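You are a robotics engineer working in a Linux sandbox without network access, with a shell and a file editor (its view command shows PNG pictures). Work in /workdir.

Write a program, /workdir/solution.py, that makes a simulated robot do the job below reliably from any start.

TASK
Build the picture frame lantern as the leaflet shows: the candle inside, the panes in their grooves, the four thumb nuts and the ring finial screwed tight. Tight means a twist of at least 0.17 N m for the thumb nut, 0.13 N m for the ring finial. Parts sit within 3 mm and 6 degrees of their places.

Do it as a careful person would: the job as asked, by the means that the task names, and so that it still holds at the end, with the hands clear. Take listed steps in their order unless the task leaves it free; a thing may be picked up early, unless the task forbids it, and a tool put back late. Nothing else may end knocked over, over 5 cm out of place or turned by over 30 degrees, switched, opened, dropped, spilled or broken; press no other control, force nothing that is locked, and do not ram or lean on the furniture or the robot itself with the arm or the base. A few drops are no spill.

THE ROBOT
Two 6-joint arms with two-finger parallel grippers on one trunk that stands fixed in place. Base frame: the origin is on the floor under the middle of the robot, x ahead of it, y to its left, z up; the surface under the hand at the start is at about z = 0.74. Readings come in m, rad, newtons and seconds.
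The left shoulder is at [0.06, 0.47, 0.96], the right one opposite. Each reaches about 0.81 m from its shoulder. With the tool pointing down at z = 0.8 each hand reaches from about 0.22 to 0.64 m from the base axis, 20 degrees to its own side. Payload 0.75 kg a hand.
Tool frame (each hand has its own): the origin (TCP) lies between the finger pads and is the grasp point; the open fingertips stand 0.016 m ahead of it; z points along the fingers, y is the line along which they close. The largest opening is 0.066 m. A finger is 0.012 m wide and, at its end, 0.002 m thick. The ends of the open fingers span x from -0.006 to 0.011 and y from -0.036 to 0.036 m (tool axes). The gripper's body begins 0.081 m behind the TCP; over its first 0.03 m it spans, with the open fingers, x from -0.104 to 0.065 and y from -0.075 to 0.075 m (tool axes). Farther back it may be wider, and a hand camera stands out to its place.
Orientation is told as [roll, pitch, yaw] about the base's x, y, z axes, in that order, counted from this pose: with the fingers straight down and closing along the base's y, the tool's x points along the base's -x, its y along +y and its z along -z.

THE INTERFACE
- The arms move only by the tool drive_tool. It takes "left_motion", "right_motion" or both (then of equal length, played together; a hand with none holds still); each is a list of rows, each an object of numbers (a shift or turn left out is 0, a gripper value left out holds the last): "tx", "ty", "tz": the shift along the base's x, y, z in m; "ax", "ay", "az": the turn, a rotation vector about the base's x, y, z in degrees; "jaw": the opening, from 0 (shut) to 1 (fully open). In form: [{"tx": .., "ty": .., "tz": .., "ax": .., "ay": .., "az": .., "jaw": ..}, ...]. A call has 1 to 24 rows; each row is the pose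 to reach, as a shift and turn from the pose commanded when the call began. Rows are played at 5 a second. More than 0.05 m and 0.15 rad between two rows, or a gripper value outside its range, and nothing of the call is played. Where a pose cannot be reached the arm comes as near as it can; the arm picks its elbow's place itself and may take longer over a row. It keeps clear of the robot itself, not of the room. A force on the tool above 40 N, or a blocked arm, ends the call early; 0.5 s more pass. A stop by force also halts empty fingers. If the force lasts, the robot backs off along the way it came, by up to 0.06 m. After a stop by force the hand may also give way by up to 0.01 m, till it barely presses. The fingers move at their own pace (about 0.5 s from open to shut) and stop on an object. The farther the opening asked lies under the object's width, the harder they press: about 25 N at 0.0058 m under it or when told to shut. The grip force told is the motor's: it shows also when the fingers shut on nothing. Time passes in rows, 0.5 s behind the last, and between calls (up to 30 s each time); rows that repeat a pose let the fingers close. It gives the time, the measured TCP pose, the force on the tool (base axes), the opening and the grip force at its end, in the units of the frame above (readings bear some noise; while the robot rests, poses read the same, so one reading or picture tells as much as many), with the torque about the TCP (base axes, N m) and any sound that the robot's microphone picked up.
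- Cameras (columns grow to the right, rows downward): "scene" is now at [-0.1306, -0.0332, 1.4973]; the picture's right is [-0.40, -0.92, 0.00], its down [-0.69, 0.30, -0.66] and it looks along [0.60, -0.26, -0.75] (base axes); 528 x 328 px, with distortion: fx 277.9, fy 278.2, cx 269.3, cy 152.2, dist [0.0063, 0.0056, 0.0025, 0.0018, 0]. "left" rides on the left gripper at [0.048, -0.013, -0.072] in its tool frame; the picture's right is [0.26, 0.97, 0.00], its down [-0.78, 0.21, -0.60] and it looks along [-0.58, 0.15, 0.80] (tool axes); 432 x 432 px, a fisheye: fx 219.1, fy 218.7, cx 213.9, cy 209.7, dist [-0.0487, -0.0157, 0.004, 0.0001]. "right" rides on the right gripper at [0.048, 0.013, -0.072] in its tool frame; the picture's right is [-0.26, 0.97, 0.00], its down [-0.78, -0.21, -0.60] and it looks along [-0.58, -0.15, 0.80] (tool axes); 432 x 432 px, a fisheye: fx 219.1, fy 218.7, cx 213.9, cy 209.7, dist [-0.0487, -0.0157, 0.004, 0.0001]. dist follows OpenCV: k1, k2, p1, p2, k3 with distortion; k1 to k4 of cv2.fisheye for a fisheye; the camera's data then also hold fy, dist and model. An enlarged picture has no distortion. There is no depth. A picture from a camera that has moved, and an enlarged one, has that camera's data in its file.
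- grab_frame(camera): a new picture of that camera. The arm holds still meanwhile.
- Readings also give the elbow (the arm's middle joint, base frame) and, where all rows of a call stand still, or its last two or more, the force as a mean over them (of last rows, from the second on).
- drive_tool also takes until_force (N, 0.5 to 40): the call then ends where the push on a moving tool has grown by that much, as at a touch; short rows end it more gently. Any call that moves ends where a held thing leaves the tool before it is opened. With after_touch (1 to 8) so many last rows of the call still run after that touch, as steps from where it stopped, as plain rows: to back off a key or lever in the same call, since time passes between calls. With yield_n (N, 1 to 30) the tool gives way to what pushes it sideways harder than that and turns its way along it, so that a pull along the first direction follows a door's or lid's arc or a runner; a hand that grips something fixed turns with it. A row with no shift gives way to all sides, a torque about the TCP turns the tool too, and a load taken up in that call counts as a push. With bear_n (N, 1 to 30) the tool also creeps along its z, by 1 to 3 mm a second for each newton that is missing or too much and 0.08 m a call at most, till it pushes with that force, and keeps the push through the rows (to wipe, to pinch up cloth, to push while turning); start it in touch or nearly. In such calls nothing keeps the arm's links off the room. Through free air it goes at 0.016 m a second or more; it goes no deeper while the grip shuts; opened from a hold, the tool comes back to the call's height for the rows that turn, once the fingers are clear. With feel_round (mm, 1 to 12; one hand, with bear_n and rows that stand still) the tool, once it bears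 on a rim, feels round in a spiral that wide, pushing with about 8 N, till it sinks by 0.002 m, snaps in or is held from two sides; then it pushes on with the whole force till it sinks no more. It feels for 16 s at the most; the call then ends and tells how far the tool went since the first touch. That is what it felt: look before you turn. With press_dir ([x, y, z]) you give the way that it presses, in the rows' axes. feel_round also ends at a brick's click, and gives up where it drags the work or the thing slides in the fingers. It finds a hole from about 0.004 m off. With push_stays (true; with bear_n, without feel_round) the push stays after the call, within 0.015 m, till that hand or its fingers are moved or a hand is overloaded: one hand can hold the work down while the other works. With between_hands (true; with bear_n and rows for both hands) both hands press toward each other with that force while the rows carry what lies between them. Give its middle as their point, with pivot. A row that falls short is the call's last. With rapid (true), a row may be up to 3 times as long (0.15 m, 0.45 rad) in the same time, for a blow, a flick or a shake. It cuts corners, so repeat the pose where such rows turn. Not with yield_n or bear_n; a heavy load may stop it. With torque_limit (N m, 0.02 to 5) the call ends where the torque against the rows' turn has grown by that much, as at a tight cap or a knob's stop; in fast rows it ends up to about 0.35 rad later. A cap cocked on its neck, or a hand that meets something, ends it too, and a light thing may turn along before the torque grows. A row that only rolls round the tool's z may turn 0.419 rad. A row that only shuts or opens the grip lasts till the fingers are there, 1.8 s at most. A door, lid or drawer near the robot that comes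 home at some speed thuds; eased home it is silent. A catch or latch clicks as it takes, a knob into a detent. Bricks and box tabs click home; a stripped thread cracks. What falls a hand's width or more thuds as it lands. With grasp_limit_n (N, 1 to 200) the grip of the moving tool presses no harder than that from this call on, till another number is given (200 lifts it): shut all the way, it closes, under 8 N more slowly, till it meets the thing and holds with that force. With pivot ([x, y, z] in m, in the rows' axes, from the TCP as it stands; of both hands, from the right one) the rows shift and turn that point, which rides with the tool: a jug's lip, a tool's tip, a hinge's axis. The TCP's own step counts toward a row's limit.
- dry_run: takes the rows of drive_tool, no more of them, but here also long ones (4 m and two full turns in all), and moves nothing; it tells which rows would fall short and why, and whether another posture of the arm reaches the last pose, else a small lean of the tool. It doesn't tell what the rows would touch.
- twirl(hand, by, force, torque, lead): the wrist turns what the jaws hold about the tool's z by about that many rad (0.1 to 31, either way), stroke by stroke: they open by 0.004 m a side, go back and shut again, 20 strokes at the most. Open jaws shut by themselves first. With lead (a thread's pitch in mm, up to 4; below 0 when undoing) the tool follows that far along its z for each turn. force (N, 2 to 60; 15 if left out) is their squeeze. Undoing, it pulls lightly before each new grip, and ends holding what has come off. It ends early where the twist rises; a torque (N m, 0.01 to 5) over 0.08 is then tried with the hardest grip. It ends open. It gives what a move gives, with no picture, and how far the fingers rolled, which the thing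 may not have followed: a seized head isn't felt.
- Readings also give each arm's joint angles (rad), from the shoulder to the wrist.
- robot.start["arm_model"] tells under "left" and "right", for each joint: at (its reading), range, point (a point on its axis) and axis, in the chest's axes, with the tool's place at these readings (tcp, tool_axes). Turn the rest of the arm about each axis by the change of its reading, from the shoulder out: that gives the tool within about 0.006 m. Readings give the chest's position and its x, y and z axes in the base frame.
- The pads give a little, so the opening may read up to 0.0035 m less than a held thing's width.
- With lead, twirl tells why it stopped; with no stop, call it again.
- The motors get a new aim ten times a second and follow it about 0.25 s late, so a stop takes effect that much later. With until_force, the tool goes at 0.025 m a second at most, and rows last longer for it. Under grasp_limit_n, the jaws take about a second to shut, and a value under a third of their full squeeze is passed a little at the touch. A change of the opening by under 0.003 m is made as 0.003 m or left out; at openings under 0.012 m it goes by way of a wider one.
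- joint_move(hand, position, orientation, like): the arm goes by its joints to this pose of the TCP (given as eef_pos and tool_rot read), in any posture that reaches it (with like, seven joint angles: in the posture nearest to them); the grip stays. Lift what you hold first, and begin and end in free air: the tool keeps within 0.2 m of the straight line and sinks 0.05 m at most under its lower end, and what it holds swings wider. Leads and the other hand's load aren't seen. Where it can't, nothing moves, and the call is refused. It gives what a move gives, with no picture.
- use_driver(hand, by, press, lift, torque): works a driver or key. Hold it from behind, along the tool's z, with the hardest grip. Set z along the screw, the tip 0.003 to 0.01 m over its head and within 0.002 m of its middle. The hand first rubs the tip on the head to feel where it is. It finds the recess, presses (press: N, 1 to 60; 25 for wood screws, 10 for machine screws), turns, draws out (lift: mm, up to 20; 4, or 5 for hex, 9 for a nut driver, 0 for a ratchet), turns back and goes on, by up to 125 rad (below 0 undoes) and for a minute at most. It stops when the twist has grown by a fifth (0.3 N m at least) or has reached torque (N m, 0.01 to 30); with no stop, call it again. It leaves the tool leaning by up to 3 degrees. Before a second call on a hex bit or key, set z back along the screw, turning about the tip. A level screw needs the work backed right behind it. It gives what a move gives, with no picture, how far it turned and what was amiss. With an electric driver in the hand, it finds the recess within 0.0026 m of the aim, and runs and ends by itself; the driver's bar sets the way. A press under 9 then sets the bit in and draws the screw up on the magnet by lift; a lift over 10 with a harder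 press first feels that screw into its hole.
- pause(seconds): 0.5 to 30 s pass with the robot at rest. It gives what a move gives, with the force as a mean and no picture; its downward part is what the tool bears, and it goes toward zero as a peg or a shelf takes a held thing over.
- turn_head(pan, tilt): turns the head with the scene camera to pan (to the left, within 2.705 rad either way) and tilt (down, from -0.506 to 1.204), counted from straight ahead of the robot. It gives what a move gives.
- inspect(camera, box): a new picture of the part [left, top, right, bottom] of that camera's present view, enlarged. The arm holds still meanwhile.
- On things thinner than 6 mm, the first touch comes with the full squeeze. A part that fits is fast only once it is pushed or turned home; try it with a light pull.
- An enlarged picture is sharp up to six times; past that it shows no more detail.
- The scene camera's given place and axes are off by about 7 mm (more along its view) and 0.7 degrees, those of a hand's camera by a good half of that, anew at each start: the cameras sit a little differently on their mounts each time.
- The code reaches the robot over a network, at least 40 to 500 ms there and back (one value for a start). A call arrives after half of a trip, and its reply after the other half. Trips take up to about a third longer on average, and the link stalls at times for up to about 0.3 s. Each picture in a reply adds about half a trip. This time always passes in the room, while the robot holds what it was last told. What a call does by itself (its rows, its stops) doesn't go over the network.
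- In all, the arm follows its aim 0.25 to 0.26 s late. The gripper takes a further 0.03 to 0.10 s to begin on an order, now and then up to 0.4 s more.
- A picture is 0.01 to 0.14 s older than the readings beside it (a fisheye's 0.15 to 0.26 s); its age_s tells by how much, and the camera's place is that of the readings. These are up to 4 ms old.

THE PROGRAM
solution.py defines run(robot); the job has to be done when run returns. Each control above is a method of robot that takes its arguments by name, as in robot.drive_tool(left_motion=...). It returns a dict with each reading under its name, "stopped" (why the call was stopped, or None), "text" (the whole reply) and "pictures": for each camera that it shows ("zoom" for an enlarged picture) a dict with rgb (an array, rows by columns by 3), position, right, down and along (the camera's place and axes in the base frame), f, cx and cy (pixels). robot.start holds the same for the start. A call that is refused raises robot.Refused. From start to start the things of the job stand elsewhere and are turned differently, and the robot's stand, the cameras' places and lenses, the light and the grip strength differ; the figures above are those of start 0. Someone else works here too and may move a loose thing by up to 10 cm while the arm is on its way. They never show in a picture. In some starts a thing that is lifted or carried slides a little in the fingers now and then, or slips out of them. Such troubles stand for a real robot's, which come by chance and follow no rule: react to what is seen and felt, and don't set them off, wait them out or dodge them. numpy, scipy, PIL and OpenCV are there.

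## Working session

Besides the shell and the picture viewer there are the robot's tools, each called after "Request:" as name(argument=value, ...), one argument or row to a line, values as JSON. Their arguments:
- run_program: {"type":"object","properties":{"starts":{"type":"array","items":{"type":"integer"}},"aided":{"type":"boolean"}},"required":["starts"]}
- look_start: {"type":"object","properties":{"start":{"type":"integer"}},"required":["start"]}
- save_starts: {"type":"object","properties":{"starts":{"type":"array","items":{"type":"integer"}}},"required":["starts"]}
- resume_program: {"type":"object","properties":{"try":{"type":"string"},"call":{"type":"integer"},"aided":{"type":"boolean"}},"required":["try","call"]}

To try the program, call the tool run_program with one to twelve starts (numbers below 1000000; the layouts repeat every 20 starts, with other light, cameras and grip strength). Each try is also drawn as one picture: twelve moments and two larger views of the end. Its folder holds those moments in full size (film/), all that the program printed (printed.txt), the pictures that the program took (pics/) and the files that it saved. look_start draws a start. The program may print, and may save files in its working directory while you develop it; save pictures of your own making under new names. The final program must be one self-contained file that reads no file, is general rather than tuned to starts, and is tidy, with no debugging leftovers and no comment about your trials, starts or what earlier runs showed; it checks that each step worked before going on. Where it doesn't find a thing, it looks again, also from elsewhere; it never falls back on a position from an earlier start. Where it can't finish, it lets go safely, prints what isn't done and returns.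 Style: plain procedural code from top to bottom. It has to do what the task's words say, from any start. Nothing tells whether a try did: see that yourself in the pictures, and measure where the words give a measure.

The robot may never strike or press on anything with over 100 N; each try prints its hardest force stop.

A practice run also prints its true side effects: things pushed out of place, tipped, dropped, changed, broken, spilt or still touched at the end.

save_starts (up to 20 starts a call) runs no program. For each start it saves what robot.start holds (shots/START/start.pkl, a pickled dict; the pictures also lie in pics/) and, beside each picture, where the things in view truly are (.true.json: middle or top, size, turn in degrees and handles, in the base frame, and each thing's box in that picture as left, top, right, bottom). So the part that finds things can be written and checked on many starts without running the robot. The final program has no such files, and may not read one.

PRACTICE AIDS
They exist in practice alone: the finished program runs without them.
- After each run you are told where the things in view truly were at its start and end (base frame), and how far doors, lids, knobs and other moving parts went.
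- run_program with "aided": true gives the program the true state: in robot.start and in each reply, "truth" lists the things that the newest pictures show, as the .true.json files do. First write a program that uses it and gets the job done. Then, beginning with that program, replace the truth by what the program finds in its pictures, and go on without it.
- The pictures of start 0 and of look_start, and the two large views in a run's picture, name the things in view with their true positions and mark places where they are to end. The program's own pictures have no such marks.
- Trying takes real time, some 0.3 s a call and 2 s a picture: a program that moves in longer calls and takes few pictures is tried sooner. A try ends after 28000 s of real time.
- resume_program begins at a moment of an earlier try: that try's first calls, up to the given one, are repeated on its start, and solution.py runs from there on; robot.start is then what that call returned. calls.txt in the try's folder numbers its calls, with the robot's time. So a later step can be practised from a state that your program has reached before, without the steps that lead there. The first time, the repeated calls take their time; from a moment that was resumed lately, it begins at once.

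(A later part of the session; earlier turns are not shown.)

```bash
cd /workdir; cat src/50_plan.py src/60_hand.py
```

```text
# ---------------------------------------------------------------- planning

BITE = 11 * MM  # how far ahead of the TCP the fingertips hold a thing
SPARE = 16 * MM  # how much wider than a part the fingers open
STRETCH = 0.594  # the farthest that the wrist is taken from the shoulder
STEEPEST = 56 * DEG  # the most that a hand leans
TRUNK = 0.175  # how far ahead the robot's own body reaches
GRIPPER_BODY = np.r_[oblong(169, 64, -81, (-19.5, 0)), oblong(54, 150, -111)] * MM
MAT = 6 * MM  # the mat's thickness


def inside(points, form, pose, margin):
    local = apply(inverse(pose), points)
    near = (abs(local - form.middle) < form.half + margin).all(1)
    if near.any():
        near[near] = np.any([(local[near] @ planes[:, :3].T + planes[:, 3] < margin).all(1) for planes in form.solids], 0)
    return near


def ground(points):
    """The height of the mat or the table under the points."""
    local, corners = apply(inverse(S.grid), points)[..., :2], apply(inverse(S.grid), S.mat)[:, :2]
    return S.grid[2, 3] - MAT * ((local < corners.min(0) - 2 * MM) | (local > corners.max(0) + 2 * MM)).any(-1)


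def collides(shapes, parts):
    """Whether shapes, each with its pose and margin, meet the table, what stands behind the mat, or parts."""
    for form, pose, margin in shapes:
        corners, points = apply(pose, form.corners), apply(pose, form.skin)
        behind = corners[:, 0] - 0.15 * (corners[:, 2] - TABLE) > S.mat[:, 0].max() + 0.02
        if behind.any() or (corners[:, 2] < ground(corners) + margin).any():
            return True
        for part in parts:
            other = part.kind.bulk
            apart = abs(apply(inverse(pose) @ part.pose, other.middle) - form.middle) - form.half
            if norm(apart.clip(0)) < other.radius + margin:
                if (inside(points, other, part.pose, margin).any()
                        or inside(apply(part.pose, other.skin), form, pose, margin).any()):
                    return True
    return False


def lowest(form, pose):
    return apply(pose, form.corners)[:, 2].min()


def highest(form, pose):
    return apply(pose, form.corners)[:, 2].max()


def clear_height(held):
    return 0.03 + max(highest(part.kind.form, part.pose) for part in known(held))


def drawn_in(arm, tool):
    """A tool pose, shifted toward the shoulder if the arm could not reach it."""
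    wrist = apply(tool, -0.2 * Z) - apply(stand(arm), arm.pivots[1])
    excess = max(norm(wrist[:2]) - np.sqrt(STRETCH ** 2 - wrist[2] ** 2), 0)
    return shift(*-excess * unit(wrist[:2])) @ tool


def column(arm, tool, rise, spacing=0.015, slanting=0.0):
    """Tool poses from tool upward, for the first slanting in the plane of the pads."""
    slant = Z - tool[:3, 1] * tool[2, 1]
    return [drawn_in(arm, shift(*slant[:2] / slant[2] * min(height, slanting), height) @ tool)
            for height in np.linspace(0, max(rise, 0), int(max(rise, 0) / spacing) + 2)]


def leaning(tool):
    return np.arccos(np.clip(-tool[2, 2], -1, 1))


def strain(arm, tool, straight_up):
    """The cost of a tool pose from which the hand has to go straight up so far; inf if it is out of reach."""
    wrists = np.array([apply(shift(z=height) @ tool, -0.2 * Z) for height in (0, straight_up)])
    stretch = norm(wrists - apply(stand(arm), arm.pivots[1])).max()
    joints = reach(arm, tool) if stretch < STRETCH else None
    if joints is None or abs(joints[5]) > 2.7 or abs(joints[3]) > 1.5 or joints[4] < 0.3:
        return np.inf
    if apply(tool, GRIPPER_BODY)[:, 0].min() < TRUNK and tool[2, 3] < 0.9:
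        return np.inf
    return leaning(tool) / (10 * DEG) + 0.3 * abs(heading(tool @ FINGERS_DOWN)) + max(stretch - 0.565, 0) / 0.008


def has_room(arm, part, pose, way, straight_up):
    """Whether the open hand can come down to a part at pose."""
    tool, form, others = pose @ way.tool, part.kind.bulk, known(part)
    itself = [SimpleNamespace(kind=part.kind, pose=pose)]
    for step in column(arm, tool, max(clear_height(part) - lowest(form, pose), straight_up), slanting=0.02):
        shapes = hand_shapes(step, way.opening, 0.4 * MM)[:2] + [(PALM, step, 5 * MM)]
        if step[2, 3] < tool[2, 3] + 0.03 and collides(shapes, itself):
            return False
        if norm(step[:2, 3] - tool[:2, 3]) > MM and tilt(pose) < 0.05:
            shapes.append((form, step @ inverse(way.tool), 8 * MM))
        if collides(shapes, others):
            return False
    return True


def access(arm, part, poses, way, straight_up):
    """Of some poses of a part, the one that the hand gets at best, with its cost."""
    costs = [strain(arm, pose @ way.tool, straight_up) for pose in poses]
    for number in np.argsort(costs):
        if costs[number] < np.inf and has_room(arm, part, poses[number], way, straight_up):
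            return costs[number], poses[number]
    return np.inf, None


def turns(part_kind):
    return [spin(angle) for angle in np.arange(0, 2 * np.pi - 1e-6, part_kind.period or 15 * DEG)]


def ways_to_hold(part_kind):
    """Each way has the tool's pose in the part's frame as the hand comes (tool) and once it holds (grip).

    The two differ where a pane lies too flat: one finger goes under its edge, and it swings in line as it is lifted.
    """
    for number, place in enumerate(part_kind.holds):
        for lean in np.arange(-place.scope, place.scope + 1e-6, 5 * DEG if part_kind is not PANE else 10 * DEG):
            pads = place.pose @ spin(lean, Y)
            for shy in (0, 3 * MM):
                grip = pads @ shift(z=BITE + shy) @ FINGERS_DOWN
                yield SimpleNamespace(tool=grip, grip=grip, place=place, opening=min(place.width + SPARE, OPEN),
                                      cost=3 * (number > 0) * (part_kind is not CROWN) + shy / MM, scoop=False)
            for slope in np.array([-50, -40, -30, -15, 15, 30, 40, 50]) * DEG if part_kind is PANE else []:
                for depth in (0.012, 0.007) if abs(lean) < 25 * DEG else ():
                    edge, ahead = place.pose @ shift(z=8 * MM) @ spin(lean, Y), shift(z=0.016 - depth) @ FINGERS_DOWN
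                    rise = depth * np.tan(slope)
                    yield SimpleNamespace(
                        tool=edge @ spin(slope, X) @ shift(y=-rise / 2) @ ahead, grip=edge @ ahead, place=place,
                        opening=abs(rise) + place.width / np.cos(slope) + 7 * MM, scoop=True,
                        cost=(number > 0) + 4 + (0.012 - depth) / MM + abs(slope) / (8 * DEG) + abs(lean) / (10 * DEG))


def leans(poses, tool):
    """How far the hand leans at each of some poses of a part."""
    return np.arccos(np.clip(-np.array(poses)[:, 2] @ tool[:, 2], -1, 1))


def takings(part, source):
    """Each way to hold a part at source, with the turns of the part at which the hand leans little enough."""
    sources = np.array([source @ twist for twist in turns(part.kind)])
    for way in ways_to_hold(part.kind):
        angles = leans(sources, way.tool)
        askew = abs(sources[:, 2] @ way.tool[:, 1])
        takes = sources[(angles < STEEPEST) & (askew < (1 if part.kind.period else 0.15 + askew.min()))]
        if len(takes) and not (way.scoop and tilt(source) < 10 * DEG):
            yield way, takes


def can_take(arm, part, source):
    return any(access(arm, part, takes, way, 0.03)[0] < np.inf for way, takes in takings(part, source))


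def plan(arm, part, source, targets, entry, steepest=STEEPEST, exit=0.03, only=None):
    """The best way to take a part from source to one of the targets, or None.

    It has to go straight for exit at the source and for entry at the target, where the hand leans by steepest at most.
    only: the hold to use, if not any will do.
    """
    options, best = [], None
    for way, takes in takings(part, source):
        puts = np.array(targets)[leans(targets, way.grip) < steepest + 0.02]
        if len(puts) and (only is None or way.place is only and not way.scoop):
            least = way.cost + (leans(takes, way.tool).min() + leans(puts, way.grip).min()) / (10 * DEG)
            options.append((least, way, takes, puts))
    for least, way, takes, puts in sorted(options, key=lambda option: option[0]):
        if best is not None and best.cost < least:
            break
        take, way.source = access(arm, part, takes, way, exit)
        if take < np.inf:
            holding = SimpleNamespace(tool=way.grip, opening=min(way.place.width + SPARE, OPEN))
            put, way.target = access(arm, part, puts, holding, entry + 0.012)
            way.cost += take + put
            if way.cost < (np.inf if best is None else best.cost):
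                best = way
    return best


def free_spots(view, part):
    """Places on the mat with room for a part."""
    form, step = part.kind.form, 4 * MM
    x, y = np.meshgrid(*(np.arange(S.mat[:, axis].min() - 0.01, S.mat[:, axis].max() + 0.01, step) for axis in (0, 1)))
    points = np.stack([x, y, np.full(x.shape, S.grid[2, 3])], -1)
    edge_slopes(view)
    bare = is_blue(view.plain)
    if part.kind.rack is None:
        bare |= ndimage.binary_dilation(silhouette(view, form, part.pose), iterations=3)
    bare = ndimage.binary_closing(bare, iterations=2)[nearest_pixels(view, points)]
    room = ndimage.distance_transform_cdt(bare) * step
    return points[::2, ::2][room[::2, ::2] > abs(form.corners[:, :2]).max() + 0.008]


# ---------------------------------------------------------------- moving a hand

HOVER = 3.5 * MM  # the gap at which a part is lined up over its place
DROP = 10 * MM  # the length of a short descent
LIGHT_GRIP, HARDEST_GRIP = 6, 200
RUN_UP = np.array([5, 8, 8, -10, 8, 10]) * 1e-3


def way_up(arm, tool, spacing=0.015):
    """The tool poses from tool up to where the hand and what it holds pass over everything."""
    low = apply(tool, 0.016 * Z)[2]
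    if arm.held is not None:
        low = min(low, lowest(arm.held.kind.form, tool @ inverse(arm.grip)))
    return column(arm, tool, clear_height(arm.held) - low, spacing)


def joint_path(arm, poses, joints):
    path = []
    for pose in poses:
        joints = solve_joints(arm, pose, joints)
        if joints is None:
            raise Trouble("a pose is out of reach")
        path.append(joints)
    return path


def rise(arm):
    poses = way_up(arm, tool_pose(arm))
    if poses[-1][2, 3] - poses[0][2, 3] > 4 * MM:
        move(arm, joint_path(arm, poses[1:], arm.joints))


def travel(arm, goal, jaw=None):
    """Goes up, over everything, and down to goal."""
    rise(arm)
    joints = reach(arm, goal)
    if joints is None:
        raise Trouble("a pose is out of reach")
    move(arm, joint_path(arm, way_up(arm, goal), joints)[::-1], jaw)


def safe_height(arm, tool):
    """How low the tool can safely carry its part at the place and in the turn of a pose."""
    poses = way_up(arm, shift(z=S.grid[2, 3] - tool[2, 3]) @ tool, 8 * MM)
    for pose in poses[::-1]:
        shapes = hand_shapes(pose, arm.opening, 0.012) + [(arm.held.kind.bulk, pose @ inverse(arm.grip), 0.012)]
        if collides(shapes, known(arm.held)):
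            break
    return min(pose[2, 3] + 0.02, poses[-1][2, 3])


def carry(arm, goal):
    """Takes the held part to goal, no higher than need be and round the lantern's open top, in case it falls."""
    start, end, centre = tool_pose(arm), reach(arm, goal), the(BASE).pose[:2, 3]
    if end is None:
        raise Trouble("a pose is out of reach")
    line = np.linspace(start[:2, 3], goal[:2, 3], 200) - centre
    line = centre + unit(line) * np.maximum(norm(line), min(0.07, *norm(line[[0, -1]])))[:, None]
    length = np.r_[0, np.cumsum(norm(np.diff(line, axis=0)))]
    count = int(max(length[-1] / 0.015, abs(end - arm.joints).max() / 0.12)) + 2
    stations = np.array([tool_pose(arm, joints) for joints in np.linspace(arm.joints, end, count)])
    for axis in (0, 1):
        stations[:, axis, 3] = np.interp(np.linspace(0, length[-1], count), length, line[:, axis])
    heights = np.array([safe_height(arm, tool) for tool in stations])
    heights[[0, -1]] = np.maximum(heights[[0, -1]], [start[2, 3], goal[2, 3]])
    apart = abs(np.subtract.outer(*[np.linspace(0, length[-1], count)] * 2))
    heights = (heights - 2.5 * (apart - 0.016).clip(0)).max(1)
    stations[:, 2, 3] = np.minimum(np.maximum.accumulate(heights), np.maximum.accumulate(heights[::-1])[::-1])
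    poses = (column(arm, start, stations[0, 2, 3] - start[2, 3])[1:] + [drawn_in(arm, tool) for tool in stations[1:-1]]
             + column(arm, goal, stations[-1, 2, 3] - goal[2, 3])[::-1])
    note("carry", arm.held.kind.name, np.array([lowest(arm.held.kind.form, pose @ inverse(arm.grip)) - S.grid[2, 3] for pose in stations[::2]]) * 1000)
    move(arm, joint_path(arm, poses, arm.joints))
    check_hold(arm)


def withdraw(arm):
    rise(arm)
    park(arm)


def swoop(arm, goal, height):
    """Comes down on goal from a height above it, and gives the side from which each joint arrived.

    Small steps make the joints stick and jump. A brisk descent, with a run-up also for the joints that
    it hardly turns, lands in the same place each time.
    """
    poses = column(arm, goal, height, 5.5 * MM, 0.02 * (arm.held is None))
    path = np.array(joint_path(arm, poses[::-1], arm.joints))
    total = path[-1] - path[0]
    ways = np.where(abs(total) < 0.25 * abs(RUN_UP) * height / DROP, np.sign(RUN_UP), np.sign(total))
    run_up = ways * np.maximum(abs(RUN_UP) - ways * total * min(DROP / height, 1), 0)
    path[:2] -= np.outer([1, 0.5], run_up)
    back = path[0] - arm.joints
    top = np.where(abs(back) < 1e-3, arm.aim, aim_for(arm, path[0], np.sign(back)))
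    count = int(max(norm(gap(tool_pose(arm, top), tool_pose(arm, arm.aim)) / [0.015, 0.015, 0.015, 0.1, 0.1, 0.1]), 1))
    aims = [*np.linspace(arm.aim, top, count + 1)[1:], top, *(aim_for(arm, joints, ways) for joints in path)]
    for first in range(0, len(aims), 23):
        if not drive(arm, aims[first:first + 23] + aims[first:first + 23][-1:]):
            raise Trouble(f"the {arm.name} arm was stopped on its way")
    return ways


def settle(arm, goal, tip, within, level, height=DROP):
    """Comes down on goal until a point in the tool's frame lands there, within so much sideways and level in height."""
    for attempt in range(4):
        learn_sag(arm, swoop(arm, goal, DROP if attempt else height))
        miss, ease = gap(goal @ shift(*tip), tool_pose(arm) @ shift(*tip)), 1 + attempt / 4
        note("settle", attempt, miss * 1000, arm.sag * 1000)
        if norm(miss[:2]) < within * ease and abs(miss[2]) < level * ease and norm(miss[3:]) < 0.02 * ease:
            return


def set_jaw(arm, opening, **options):
    drive(arm, [arm.aim] * 3, opening, **options)


def unload(arm):
    """Lets the arm stop pushing on what it touches."""
    drive(arm, [aim_for(arm, arm.joints)])


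# ---------------------------------------------------------------- measuring parts

def sights(arm, parts, scene=True):
    """Close pictures of parts, from the arm's camera and the scene camera, with what hides them."""
    points = np.concatenate([apply(part.pose, part.kind.form.corners) for part in parts])
    points = np.r_[points + 5 * MM, points - 5 * MM]
    views = [(close_up(arm, points), in_the_way(parts, arm))]
    return views + [(close_up(None, points), in_the_way(parts))] if scene else views


def refit(part, views, doubt, about=None):
    doubt = doubt * [1, 1, 1, 1, 1, 1 if part.kind.period else 1e-3]
    fit = fit_shape(views, part.kind.form, part.pose, doubt, about)
    note("fit", part.kind.name, fit.shares, gap(fit.pose, part.pose) * 1000)
    shot(part.kind.name, views, part.kind.form, fit.pose)
    return fit


def check_hold(arm):
    """Makes sure that the hand still holds its part."""
    if not -4.5 * MM < arm.opening - arm.width < 2.5 * MM or arm.opening < 0.7 * MM:
        lose_hold(arm)


def fit_in_hand(views, form, pose, pads):
    """Fits a held shape, which may have slid down between the pads and swung about them."""
    fit = fit_shape(views, form, pose, np.r_[0.4 * MM, 0.2 * MM, 0.3 * MM, np.array([0.4, 0.8, 0.4]) * DEG], pads)
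    doubt, down = np.r_[2.5 * MM, 0.4 * MM, 3.3 * MM, np.array([1, 4, 1]) * DEG], unit(pads[2, :3] * [-1, 0, -1])
    slides = [pads @ shift(*down * slide * MM) @ spin(swing * DEG, Y) @ inverse(pads)
              for slide in np.arange(0, min(25, 1500 * form.radius), 8) for swing in (0, -10, 10)]
    slid = max((fit_shape(views, form, slide @ pose, doubt, pads) for slide in slides),
               key=lambda slid: slid.share * min(slid.count / max(fit.count, 30), 1))
    return slid if slid.share * min(slid.count / max(fit.count, 30), 1) > fit.share + 0.04 and fit.count else fit


def measure_grip(arm):
    """Measures how the part sits in the hand."""
    check_hold(arm)
    look(arm)
    part, tool = arm.held, tool_pose(arm)
    for _ in range(3):
        before = part.pose = tool @ inverse(arm.grip)
        views = sights(arm, [part])
        fit = fit_in_hand(views, part.kind.form, before, tool @ shift(z=BITE))
        note("in hand", part.kind.name, fit.shares, fit.count, gap(fit.pose, before) * 1000)
        shot(part.kind.name, views, part.kind.form, fit.pose)
        if fit.count > 30 and fit.share < 0.25:
            raise Trouble(f"the {part.kind.name} sits askew in the hand")
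        part.pose, arm.grip = fit.pose, inverse(fit.pose) @ tool
        if norm(gap(fit.pose, before)[:3]) < 4 * MM:
            return


# ---------------------------------------------------------------- taking and putting

def is_level(part):
    return tilt(part.pose) < 2.5 * DEG


def locate(arm, part):
    """Measures a loose part from close by. From afar, a part that stands higher looks like one that stands farther."""
    views, fits, guess, level = sights(arm, [part]), [], part.pose, is_level(part)
    sight = part.pose[:3, 3] - S.scene.pose[:3, 3]
    doubt = spread(2.5, 1.0 if len(part.heights) > 1 else 0.3, 0.6, 3) if level else spread(1.5, 1.5, 1.5, 1.5)
    doubt[3] = 2.5 * DEG if part.kind is PANE else doubt[3]
    for height in part.heights if level else [guess[2, 3]]:
        part.pose = shift(*sight * (height - guess[2, 3]) / sight[2]) @ guess
        fits.append(refit(part, views, doubt, part.pose))
    fit = max(fits, key=lambda fit: fit.shares[0])
    if fit.shares[0] < 0.25 or fit.shares.max() < 0.35:
        part.lost = True
        raise Trouble(f"the {part.kind.name} is not where it was")
    part.pose = upright(fit.pose) if level else fit.pose


def swing_up(arm, lying):
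    """Lifts the edge of a scooped pane about its far edge, until the pane is in line with the fingers."""
    tool, part = tool_pose(arm), arm.held
    pads, swing = apply(tool, BITE * Z), gap(part.pose, lying)[3:]
    corners = apply(lying, part.kind.bulk.corners)
    hinge = corners[np.argsort(norm(corners - pads))[-4:]].mean(0)
    poses = [shift(*(turn(swing * share) - np.eye(3)) @ (pads - hinge)) @ tool for share in (0.25, 0.5, 0.75, 1)]
    move(arm, joint_path(arm, poses, arm.joints), pace=0.4)
    set_jaw(arm, 0, grasp_limit_n=HARDEST_GRIP)


def pick(arm, part, way):
    form, pads = part.kind.form, BITE * Z
    part.pose = upright(way.source) if is_level(part) else way.source
    above = max(highest(form, part.pose) - apply(part.pose @ way.tool, pads)[2], 0) + 0.02
    travel(arm, column(arm, part.pose @ way.tool, above, slanting=0.02)[-1], way.opening)
    view = look(arm)
    if view.seen is not None:
        learn_from(arm, view.seen)
    locate(arm, part)
    goal, standing, level = part.pose @ way.tool, part.pose, is_level(part)
    top = column(arm, goal, above, slanting=0.02)[-1]
    if norm(gap(top @ shift(*pads), tool_pose(arm) @ shift(*pads))[:3]) > 3 * MM:
        move(arm, straight(arm, top))
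    settle(arm, goal, pads, MM, np.clip(0.12 * (apply(goal, pads)[2] - lowest(form, standing)), 0.9 * MM, 2 * MM), above)
    set_jaw(arm, 0, grasp_limit_n=LIGHT_GRIP if way.scoop else HARDEST_GRIP)
    arm.held, arm.grip, arm.width = part, way.grip, way.place.width
    part.pose = tool_pose(arm) @ inverse(arm.grip)
    note("closed", part.kind.name, arm.opening * 1000, arm.squeeze)
    if way.scoop:
        swing_up(arm, standing)
    check_hold(arm)
    if level:
        look(arm)
        part.pose = standing
        part.pose = refit(part, sights(arm, [part], False), spread(1, 0.15, 0.6, 2)).pose
        arm.grip = inverse(part.pose) @ tool_pose(arm)
        note("grip", gap(inverse(arm.grip), inverse(way.grip)) * 1000)


def height_over(arm, target):
    return (tool_pose(arm) @ inverse(arm.grip))[2, 3] - target[2, 3]


def wiggle(arm, radius):
    """Circles a little while the held part leans lightly on a rim, so that it finds its way in."""
    pose, angles = shift(z=-5 * MM) @ tool_pose(arm), np.arange(20) * np.pi / 4
    poses = [spin(angle)[:3, 0] * radius * (0.5 + 0.033 * angle) for angle in angles] + [np.zeros(3)] * 2
    aims = [solve_joints(arm, shift(*aside) @ pose, arm.joints) for aside in poses]
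    drive(arm, [aim_for(arm, joints) for joints in [arm.joints, *aims] if joints is not None])
    note("wiggle", radius * 1000, arm.force)


def lower(arm, target):
    """Lowers the held part into its place and presses on it; tells whether the hand got there."""
    wiggled = False
    while height_over(arm, target) > 1.2 * MM:
        height = height_over(arm, target)
        goal = max(height - 0.035, 0.01) if height > 0.018 else -3 * MM
        follow(arm, straight(arm, shift(z=goal) @ target @ arm.grip), pace=0.4)
        note("lower", goal * 1000, gap(tool_pose(arm) @ inverse(arm.grip), target) * 1000, arm.force)
        check_hold(arm)
        if height_over(arm, target) > (goal + 6 * MM if goal > 0 else 1.2 * MM):
            if wiggled:
                return height_over(arm, target) < 3 * MM
            wiggle(arm, 4 * MM)
            wiggled = True
    return True


def let_go(arm):
    unload(arm)
    arm.held = None
    set_jaw(arm, np.clip(arm.width + SPARE, min(arm.opening, OPEN), OPEN))
```

```bash
cd /workdir; cat src/70_job.py src/80_run.py
```

```text
# ---------------------------------------------------------------- the lantern

def place(part_kind, x, y, z, entry, within, yaw=0, on=BASE, twist=0):
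    """A part's place on the base or the roof. It starts to enter at the height entry, and has to be lined up within."""
    return SimpleNamespace(kind=part_kind, on=on, pose=shift(x * MM, y * MM, z * MM) @ spin(yaw * DEG), part=None,
                           support=None, entry=(entry - z) * MM, within=within * MM, twist=twist)


LEAFLET = [
    place(CUP, 0, 0, 12, 18, 0.5),
    place(RING, 0, 0, 18, 38, 0.9),
    place(CANDLE, 0, 0, 16, 38, 0.8),
    *[place(POST, x, y, 12, 145, 0.8) for x, y in RODS[[2, 1, 3, 0]]],
    *[place(PANE, x, y, 18, 128, 0.4, 90 if x else 0) for x, y in ((50, 0), (0, 50), (0, -50), (-50, 0))],
    place(CROWN, 0, 0, 128, 145, 0.6),
    *[place(NUT, x, y, 136, 145, 0.5, twist=0.17) for x, y in RODS[[2, 1, 3, 0]]],
    place(ROOF, 0, 0, 129, 136, 0.5),
    place(HOOD, 0, 0, 49, 70, 0.7, on=ROOF),
    place(FINIAL, 0, 0, 61, 70, 0.5, on=ROOF, twist=0.13),
]


def the(part_kind):
    return next(part for part in S.parts if part.kind is part_kind)


def built():
    return [part for part in S.parts if part.built]


def carry_along(parts, pose):
    """Notes that the first of the parts is at pose, and the others have gone with it."""
    change = pose @ inverse(parts[0].pose)
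    for part in parts:
        part.pose = change @ part.pose


def measure_seat(arm, support):
    """Measures anew where the lantern stands, or the roof on it, or a holder."""
    moved = built() if support.kind is BASE else [support] + [part for part in built() if part.kind is HOOD]
    parts = [part for part in moved if part.kind in (support.kind, POST, CROWN)]
    views, form, before = sights(arm, parts), joined(parts), support.pose
    doubt = spread(1.5, 0.5, 0.3, 1.5) if support.kind is ROOF else spread(1.5, 0.05, 0.02, 1.5)
    fit = fit_shape(views, form, before, doubt)
    if fit.share < 0.5:
        fit = max(fit, fit_shape(views, form, before, doubt * [4, 4, 1, 1, 1, 3]), key=lambda fit: fit.share)
    note("seat", fit.shares, gap(fit.pose, before) * 1000)
    shot("seat", views, form, fit.pose)
    if fit.share < 0.35:
        raise Trouble(f"the {support.kind.name} is not where it was")
    carry_along(moved, fit.pose)


def shortfall(arm):
    """The shift of the lantern that brings its farthest rod into easy reach."""
    wrists = apply(the(BASE).pose, np.insert(RODS * MM, 2, 0.375, 1)) - apply(stand(arm), arm.pivots[1])
    wrist = wrists[norm(wrists).argmax()]
    return -unit(wrist * [1, 1, 0]) * max(norm(wrist[:2]) - np.sqrt(0.581 ** 2 - wrist[2] ** 2), 0)


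def rod_hold(goal):
    """The arm and the grip on a leading rod's top with which the lantern can be drawn to goal."""
    base, ways = the(BASE), []
    for arm, at, yaw, lean in product(S.arms, RODS * MM, np.arange(0, 360, 45) * DEG, np.array([0, 20, 35]) * DEG):
        grip = shift(*at, 143 * MM) @ spin(yaw) @ spin(lean, Y) @ shift(z=BITE) @ FINGERS_DOWN
        leading = unit(base.pose[:3, :2] @ at) @ unit(goal[:3, 3] - base.pose[:3, 3])
        ways.append((max(strain(arm, pose @ grip, 0.02) for pose in (base.pose, goal)) - 15 * leading, arm, grip))
    cost, arm, grip = min(ways, key=lambda way: way[0])
    if cost == np.inf:
        raise Trouble("the base is out of reach")
    return arm, grip


def draw_lantern_near():
    """Draws the lantern over the mat, if the building arm could not reach all its nuts."""
    base, needed = the(BASE), shortfall(S.builder)
    goals = [shift(*turn(angle * Z) @ needed / np.cos(angle)) @ base.pose for angle in np.array([0, 25, -25, 45, -45]) * DEG]
    others = [part for part in known() if not part.built]
    goals = [goal for goal in goals if not collides([(BASE.form, shift(z=6 * MM) @ goal, 5 * MM)], others)]
    if norm(needed) < 8 * MM or not goals or the(CROWN).built:
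        return
    goal = goals[0]
    arm, grip = rod_hold(goal)
    travel(arm, shift(z=0.02) @ base.pose @ grip, 0.03)
    look(arm)
    measure_seat(arm, base)
    settle(arm, base.pose @ grip, BITE * Z, 1.2 * MM, 1.2 * MM, 0.02)
    set_jaw(arm, 0, grasp_limit_n=HARDEST_GRIP)
    grip = inverse(base.pose) @ tool_pose(arm)
    note("slide", arm.name, needed * 1000, grip[:3, 3] * 1000, arm.opening * 1000)
    follow(arm, straight(arm, shift(z=7 * MM) @ base.pose @ grip), pace=0.3)
    follow(arm, straight(arm, shift(z=7 * MM) @ goal @ grip), pace=0.25)
    note("slid", gap(tool_pose(arm), goal @ grip) * 1000, arm.force, arm.opening * 1000)
    follow(arm, straight(arm, shift(z=(goal @ grip)[2, 3] - tool_pose(arm)[2, 3]) @ tool_pose(arm)), pace=0.3)
    unload(arm)
    arrived = upright(tool_pose(arm) @ inverse(grip))
    carry_along(built(), shift(z=base.pose[2, 3] - arrived[2, 3]) @ arrived)
    set_jaw(arm, 0.03)
    rise(arm)
    measure_seat(arm, base)
    if arm is not S.builder:
        park(arm)


# ---------------------------------------------------------------- putting a part in

def enter(arm, step, target, rehearse):
    """Lines the held part up and dips it into the mouth of its place; tells whether it went in."""
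    if rehearse:
        foot = inverse(arm.grip) @ inverse(target) @ shift(*apply(target, arm.held.kind.form.middle)[:2], lowest(arm.held.kind.form, target))
        settle(arm, shift(z=step.entry + HOVER) @ target @ arm.grip, foot[:3, 3], 2 * step.within, 2 * MM)
    goal = step.entry - 4.5 * MM if step.twist else step.entry - 6 * MM if step.entry > 0.01 else -2 * MM
    swoop(arm, shift(z=goal) @ target @ arm.grip, step.entry + HOVER + DROP - goal)
    note("dip", gap(tool_pose(arm) @ inverse(arm.grip), shift(z=step.entry) @ target) * 1000, arm.force)
    return height_over(arm, target) < step.entry - (1.5 * MM if step.twist else 3 * MM)


def insert(arm, step, target):
    """Brings the held part into its place, or onto the start of its thread; gives that place as last measured."""
    part, chance, offset = arm.held, np.random.default_rng(0), inverse(step.support.pose) @ target
    carry(arm, column(arm, target @ arm.grip, step.entry + 0.025)[-1])
    for attempt in range(6):
        measure_grip(arm)
        measure_seat(arm, step.support)
        target = step.support.pose @ offset
        aside = shift(*chance.normal(size=2) * min(attempt, 2) * 0.35 * MM)
        if enter(arm, step, aside @ target, True) or enter(arm, step, inverse(aside) @ target, False):
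            if step.twist:
                return target
            if lower(arm, target):
                measure_grip(arm)
                note("PLACED", part.kind.name, gap(part.pose, target) * 1000)
                if height_over(arm, target) < 3 * MM:
                    return target
        clear = column(arm, tool_pose(arm), step.entry + 8 * MM - height_over(arm, target))
        move(arm, joint_path(arm, clear[1:], arm.joints), pace=0.6)
    raise Trouble(f"the {part.kind.name} does not go in")


# ---------------------------------------------------------------- screwing

ROLL = np.eye(6)[5]
WOUND, UNWOUND = 2.9, -2.6  # how far the wrist is rolled either way


def roll(arm, angle, rate=0.4, **options):
    """Rolls the wrist by angle, at rate a row; tells whether it got all the way."""
    count = int(np.ceil(abs(angle) / rate))
    done = drive(arm, [arm.aim + ROLL * angle * (number + 1) / count for number in range(count)], **options)
    note("roll", round(angle, 2), done, arm.joints[5], arm.torque, arm.force, arm.opening * 1000, arm.squeeze)
    return done


def loosen_hand(arm, target):
    """Opens the hand round the screwed part, rolls the wrist back and measures the part; gives its height."""
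    part, period, arm.held = arm.held, arm.held.kind.period, None
    drive(arm, [np.r_[arm.anchor[:5], arm.joints[5]]] * 3, 2 * part.kind.form.half[0] + 0.014)
    back = (arm.joints[5] - UNWOUND) // period * period if period else arm.joints[5] - UNWOUND
    if back > 0.1:
        roll(arm, -back)
        arm.drags.append(-arm.torque[2])
    part.pose = upright(part.pose)
    views = sights(arm, [part], False)
    fit = refit(part, views, spread(1.5, 1.5, 0.3, 12))
    fit = fit if fit.share > 0.45 else refit(part, views, spread(4, 2, 0.3, 25))
    if fit.share < 0.3:
        raise Trouble(f"the {part.kind.name} is off its thread")
    part.pose = upright(fit.pose)
    note("HEIGHT", gap(part.pose, target) * 1000)
    return part.pose[2, 3] - target[2, 3]


def take_anew(arm, part, target, squeeze, press=0.0):
    """Grips the screwed part again. The hand leans toward its place, so that the lantern does not wander."""
    yaw = heading(tool_pose(arm) @ FINGERS_DOWN)
    yaw += wrap(heading(part.pose) - yaw, part.kind.period) if part.kind.period else 0
    goal = shift(*apply(part.pose, part.kind.holds[0].pose[:3, 3])) @ spin(yaw) @ shift(z=BITE + MM) @ FINGERS_DOWN
    miss = gap(goal, tool_pose(arm))
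    if norm(miss[:2]) > 1.2 * MM or abs(miss[2]) > 2 * MM or norm(miss[3:5]) > 0.05:
        settle(arm, goal, BITE * Z, 1.0 * MM, 2 * MM)
    homeward = np.clip(gap(target, part.pose)[:2] / 2, -MM, MM)
    arm.anchor = aim_for(arm, joint_path(arm, [shift(*homeward, -MM - press) @ goal], arm.joints)[0])
    drive(arm, [arm.anchor] * 3, 0, grasp_limit_n=squeeze)
    arm.held, arm.grip, arm.width = part, inverse(part.pose) @ tool_pose(arm), part.kind.holds[0].width


def twist_reached(twists):
    """The twist that was surely reached: a single reading has to be a good deal higher than two."""
    second, first = sorted(twists)[-2:]
    return max(second, 0.77 * first)


def tighten(arm, wanted, twists):
    """Turns on in small steps, noting each twist, until it is well over wanted or the fingers slip."""
    drag, slipped, narrowest = np.median(arm.drags), 0, arm.opening - 0.6 * MM
    most_slip = 0.45 if arm.held.kind is FINIAL else 1.0
    while (arm.joints[5] < WOUND - 0.2 and twist_reached(twists) < 1.35 * wanted
           and slipped < most_slip and arm.opening > narrowest):
        tight = max(twists) > 0.09
        angle = 0.08 if tight and slipped < 0.5 or twists[-1] > 0.09 else min(most_slip / 2, WOUND - arm.joints[5])
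        slipped += angle if tight else 0
        roll(arm, angle, most_slip / 8)
        twists.append(arm.torque[2] - drag)
    note("TWIST", drag, np.sort(twists)[-5:], slipped)


def screw(arm, step, target):
    """Runs the held part down its thread with a light grip, then tightens it."""
    part, heights, twists = arm.held, [step.entry] * 3, [0, 0]
    arm.anchor = aim_for(arm, joint_path(arm, [shift(z=-3 * MM) @ tool_pose(arm)], arm.joints)[0])
    drive(arm, [arm.anchor] * 3, 0, grasp_limit_n=LIGHT_GRIP)
    if leaning(tool_pose(arm)) < 3 * DEG and height_over(arm, target) > 3 * MM:
        roll(arm, WOUND - arm.joints[5], torque_limit=0.2)
    for _ in range(30):
        heights.append(loosen_hand(arm, target))
        if heights[-1] > 1.8 * MM:
            twists = [0, 0]
        if twist_reached(twists) > 1.15 * step.twist:
            return
        stalled = heights[-1] > heights[-3] - 0.3 * MM
        if heights[-1] > 2.5 * MM and heights[-1] > heights[-4] - 0.4 * MM:
            raise Trouble(f"the {part.kind.name} does not run down its thread")
        if min(heights[-2:]) < 1.5 * MM or max(twists) > 0.09 or stalled and heights[-1] < 2.5 * MM:
            take_anew(arm, part, target, HARDEST_GRIP)
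            tighten(arm, step.twist, twists)
        else:
            take_anew(arm, part, target, LIGHT_GRIP, 2 * MM * stalled)
            roll(arm, WOUND - arm.joints[5], torque_limit=0.2)
    raise Trouble(f"the {part.kind.name} does not get tight")


# ---------------------------------------------------------------- fetching a part

def resting(form, spot, rotation):
    """The pose of a turned shape whose middle is over a spot and whose lowest point is at its height."""
    middle = apply(rotation, form.middle)
    return shift(*spot - [*middle[:2], lowest(form, rotation)]) @ rotation


def rests(part, spot, sideways):
    """The poses in which a part can be left at a spot: upright, if need be tilted a little, or else on its side."""
    form, rights = part.kind.form, part.kind.rights * (tilt(part.pose) > 45 * DEG)
    tilts = [spin(np.pi / 2, Y), spin(-np.pi / 2, Y)] if sideways else [spin(0)]
    tilts += [spin(side * rights, axis) for side in (1, -1) for axis in (X, Y)] if rights and not sideways else []
    yaws = np.arange(0, 360, 180 if part.kind is PANE else 90 if form.half[0] > 0.035 else 30) * DEG
    return [resting(form, spot[:3, 3], frame(spot[:3, :3]) @ spin(yaw) @ lean) for yaw in yaws for lean in tilts]


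def lay_bys(part, arm):
    """Where a part may be left for a while, the handiest first: pairs of a pose and, for a pane, the holder there."""
    if part.kind is PANE:
        holders = [other for other in known() if other.kind is HOLDER]
        taken = [collides([(PANE.bulk, holder.pose @ shift(z=0.025), 4 * MM)], known(part)) for holder in holders]
        return sorted([(holder.pose, holder) for holder, used in zip(holders, taken) if not used],
                      key=lambda pair: norm(pair[0][:3, 3] - part.pose[:3, 3]))
    spots, chosen = free_spots(S.overview, part), []
    cost = norm(spots - part.pose[:3, 3]) + norm(spots - the(BASE).pose[:3, 3])
    for one in (arm, S.builder):
        cost += 6 * (abs(norm(spots[:, :2] - one.pivots[1][:2]) - 0.43) - 0.09).clip(0)
    for spot in spots[np.argsort(cost)]:
        if len(chosen) < 14 and spot[0] > S.mat[:, 0].min() + 0.035 and all(norm(spot - other) > 0.025 for other in chosen):
            chosen.append(spot)
    return [(shift(*spot) @ spin(heading(S.grid)), None) for spot in chosen]


def leave(arm, target, holder):
    """Leaves the held part on the mat or in a holder."""
    part = arm.held
    if holder is None:
        carry(arm, shift(z=0.02) @ target @ arm.grip)
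        measure_grip(arm)
        swoop(arm, shift(z=-2 * MM) @ target @ arm.grip, 0.022)
        lower(arm, target)
        target = shift(z=target[2, 3] - part.pose[2, 3]) @ part.pose
    else:
        step = place(PANE, 0, 0, 0, 20, 0.4)
        step.support = holder
        target = insert(arm, step, target)
    let_go(arm)
    form = part.kind.form
    part.pose = target
    if tilt(target) < 45 * DEG:
        part.pose = resting(form, np.r_[apply(target, form.middle)[:2], S.grid[2, 3]], spin(heading(target)))
    part.heights = [part.pose[2, 3]]
    withdraw(arm)


def way_in(part, source, step):
    """How the building arm can take a part from source straight into its place, or None."""
    target = step.support.pose @ step.pose
    exit = step.entry + 0.012 if norm(gap(source, target)[:2]) < 0.01 else 0.03
    return plan(S.builder, part, source, [target @ twist for twist in turns(part.kind)], step.entry,
                0 if step.twist else 30 * DEG, exit, part.kind.holds[0] if step.twist else None)


def relay(part, source, step, sideways, ready):
    """Puts a part down elsewhere, if ready only where it can be taken into its place; tells whether it could."""
    for arm in sorted(S.arms, key=lambda arm: norm(arm.pivots[1] - source[:3, 3])):
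        if not can_take(arm, part, source):
            continue
        for spot, holder in lay_bys(part, arm):
            way = plan(arm, part, source, rests(part, spot, sideways), 0.02 if holder else 0.01)
            if way is not None and (not ready or way_in(part, spot, step) is not None):
                note("RELAY", part.kind.name, arm.name, spot[:3, 3], way.cost, sideways, ready, way.scoop, leaning(way.source @ way.tool) / DEG, leaning(way.target @ way.grip) / DEG)
                pick(arm, part, way)
                leave(arm, way.target, holder)
                return True
    return False


def fetch(part, step):
    """Gets a part into the building hand, by way of other places if need be; gives the pose that it is to have."""
    for _ in range(5):
        sources = [part.pose, flipped(part.kind.form, part.pose)] if part.kind.reversible and not is_level(part) else [part.pose]
        way = way_in(part, part.pose, step)
        if way is not None:
            note("PLAN", part.kind.name, way.cost, heading(way.source @ way.grip @ FINGERS_DOWN) / DEG, heading(way.target @ way.grip @ FINGERS_DOWN) / DEG, tilt(way.grip @ FINGERS_DOWN) / DEG)
            pick(S.builder, part, way)
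            return way.target
        for arm in S.arms:
            withdraw(arm)
        S.overview = panorama()
        if not any(relay(part, source, step, sideways, ready) for source in sources
                   for sideways, ready in ((False, True), (False, False), (True, False))
                   if ready or tilt(source) > (45 * DEG if sideways else 2.5 * DEG)):
            break
    raise Trouble(f"the {part.kind.name} cannot be reached")


# ---------------------------------------------------------------- the job

def is_seated(part, step):
    """Whether a part is in its place or, if it is screwed, on its thread."""
    miss = inverse(step.support.pose @ step.pose) @ part.pose
    askew = abs(wrap(heading(miss), step.kind.period)) if step.kind in (POST, PANE, CROWN, ROOF) else 0
    highest_seat = step.entry - MM if step.twist else 1.8 * MM
    return norm(miss[:2, 3]) < 2.2 * MM and -2 * MM < miss[2, 3] < highest_seat and max(tilt(miss), askew) < 4 * DEG


def install(step):
    """Does a step of the leaflet, from whatever state it is in."""
    arm, step.support = S.builder, the(step.on)
    draw_lantern_near()
    if step.part is None:
        step.part = min((part for part in S.parts if part.kind is step.kind and not part.built),
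                        key=lambda part: norm(part.pose[:3, 3] - the(BASE).pose[:3, 3]) + part.lost)
    part, target = step.part, step.support.pose @ step.pose
    if part.lost:
        raise Trouble(f"the {part.kind.name} is not in sight")
    if not is_seated(part, step):
        target = fetch(part, step)
        if step.twist:
            target = target @ spin(reach(arm, target @ arm.grip)[5] - UNWOUND)
        checkpoint("fetched")
        target = insert(arm, step, target)
        if not step.twist:
            let_go(arm)
            part.pose = target
            fit = refit(part, sights(arm, [part]), spread(0.7, 1.5, 0.7, 2))
            note("SEATED", part.kind.name, fit.share, gap(fit.pose, target) * 1000)
            if fit.share < 0.25 or not is_seated(SimpleNamespace(pose=fit.pose), step):
                raise Trouble(f"the {part.kind.name} is not seated")
    elif step.twist:
        travel(arm, part.pose @ shift(z=0.06) @ spin(-heading(part.pose)) @ FINGERS_DOWN, 2 * part.kind.form.half[0] + 0.014)
        look(arm)
        take_anew(arm, part, target, LIGHT_GRIP)
    if step.twist:
        checkpoint("screw")
        screw(arm, step, target)
        rise(arm)
        measure_seat(arm, step.support)
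        part.pose = step.support.pose @ step.pose @ spin(heading(inverse(step.pose) @ inverse(step.support.pose) @ part.pose))
        take_over(arm)
    part.built = True
    rise(arm)


def set_up(robot):
    S.robot, S.misprint, S.parts, S.hunts = robot, np.zeros((2, 200)), [], 0
    S.arms = [make_arm(name, robot.start) for name in ("left", "right")]
    for arm in S.arms:
        take_over(arm)
        park(arm)
    survey(find_mat())
    for arm in S.arms:
        calibrate_arm(arm)
        park(arm)
    S.builder = min(S.arms, key=lambda arm: norm(arm.pivots[1] - the(BASE).pose[:3, 3]))


def free_hand(arm, step):
    """Empties a hand and takes it out of the way."""
    take_over(arm)
    if arm.held is None or is_seated(arm.held, step):
        let_go(arm)
        return withdraw(arm)
    part, S.overview = arm.held, panorama()
    holding = SimpleNamespace(tool=arm.grip, opening=min(arm.width + SPARE, OPEN))
    for sideways, (spot, holder) in product((False, True), lay_bys(part, arm)):
        target = access(arm, part, rests(part, spot, sideways), holding, 0.03)[1]
        if target is not None:
            return leave(arm, target, holder)
    raise Trouble(f"there is no room for the {part.kind.name}")


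def recover(step):
    """Frees the hands and finds out where everything is."""
    for arm in S.arms:
        free_hand(arm, step)
    if step.part is not None:
        step.part.lost = True
    S.overview = panorama()
    check_places(S.overview)
    for part in [part for part in S.parts if part.lost]:
        hunt(part, step.support.pose @ step.pose)


def run(robot):
    done = 0
    try:
        set_up(robot)
        for step in LEAFLET:
            for attempt in range(7):
                try:
                    if attempt:
                        recover(step)
                    install(step)
                    break
                except (Trouble, robot.Refused) as trouble:
                    print("Trying again:", trouble)
                    note("TROUBLE", trouble)
            else:
                raise Trouble(f"the {step.kind.name} could not be put in its place")
            done += 1
            checkpoint(f"step{done}")
        print("The lantern is built.")
    except (Trouble, robot.Refused) as trouble:
        print(f"Stopped, as {trouble}. Not done:", ", ".join(step.kind.name for step in LEAFLET[done:]))
    for arm in S.arms:
        try:
            free_hand(arm, LEAFLET[min(done, len(LEAFLET) - 1)])
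        except (Trouble, robot.Refused) as trouble:
            print(f"The {arm.name} hand is not clear:", trouble)
```

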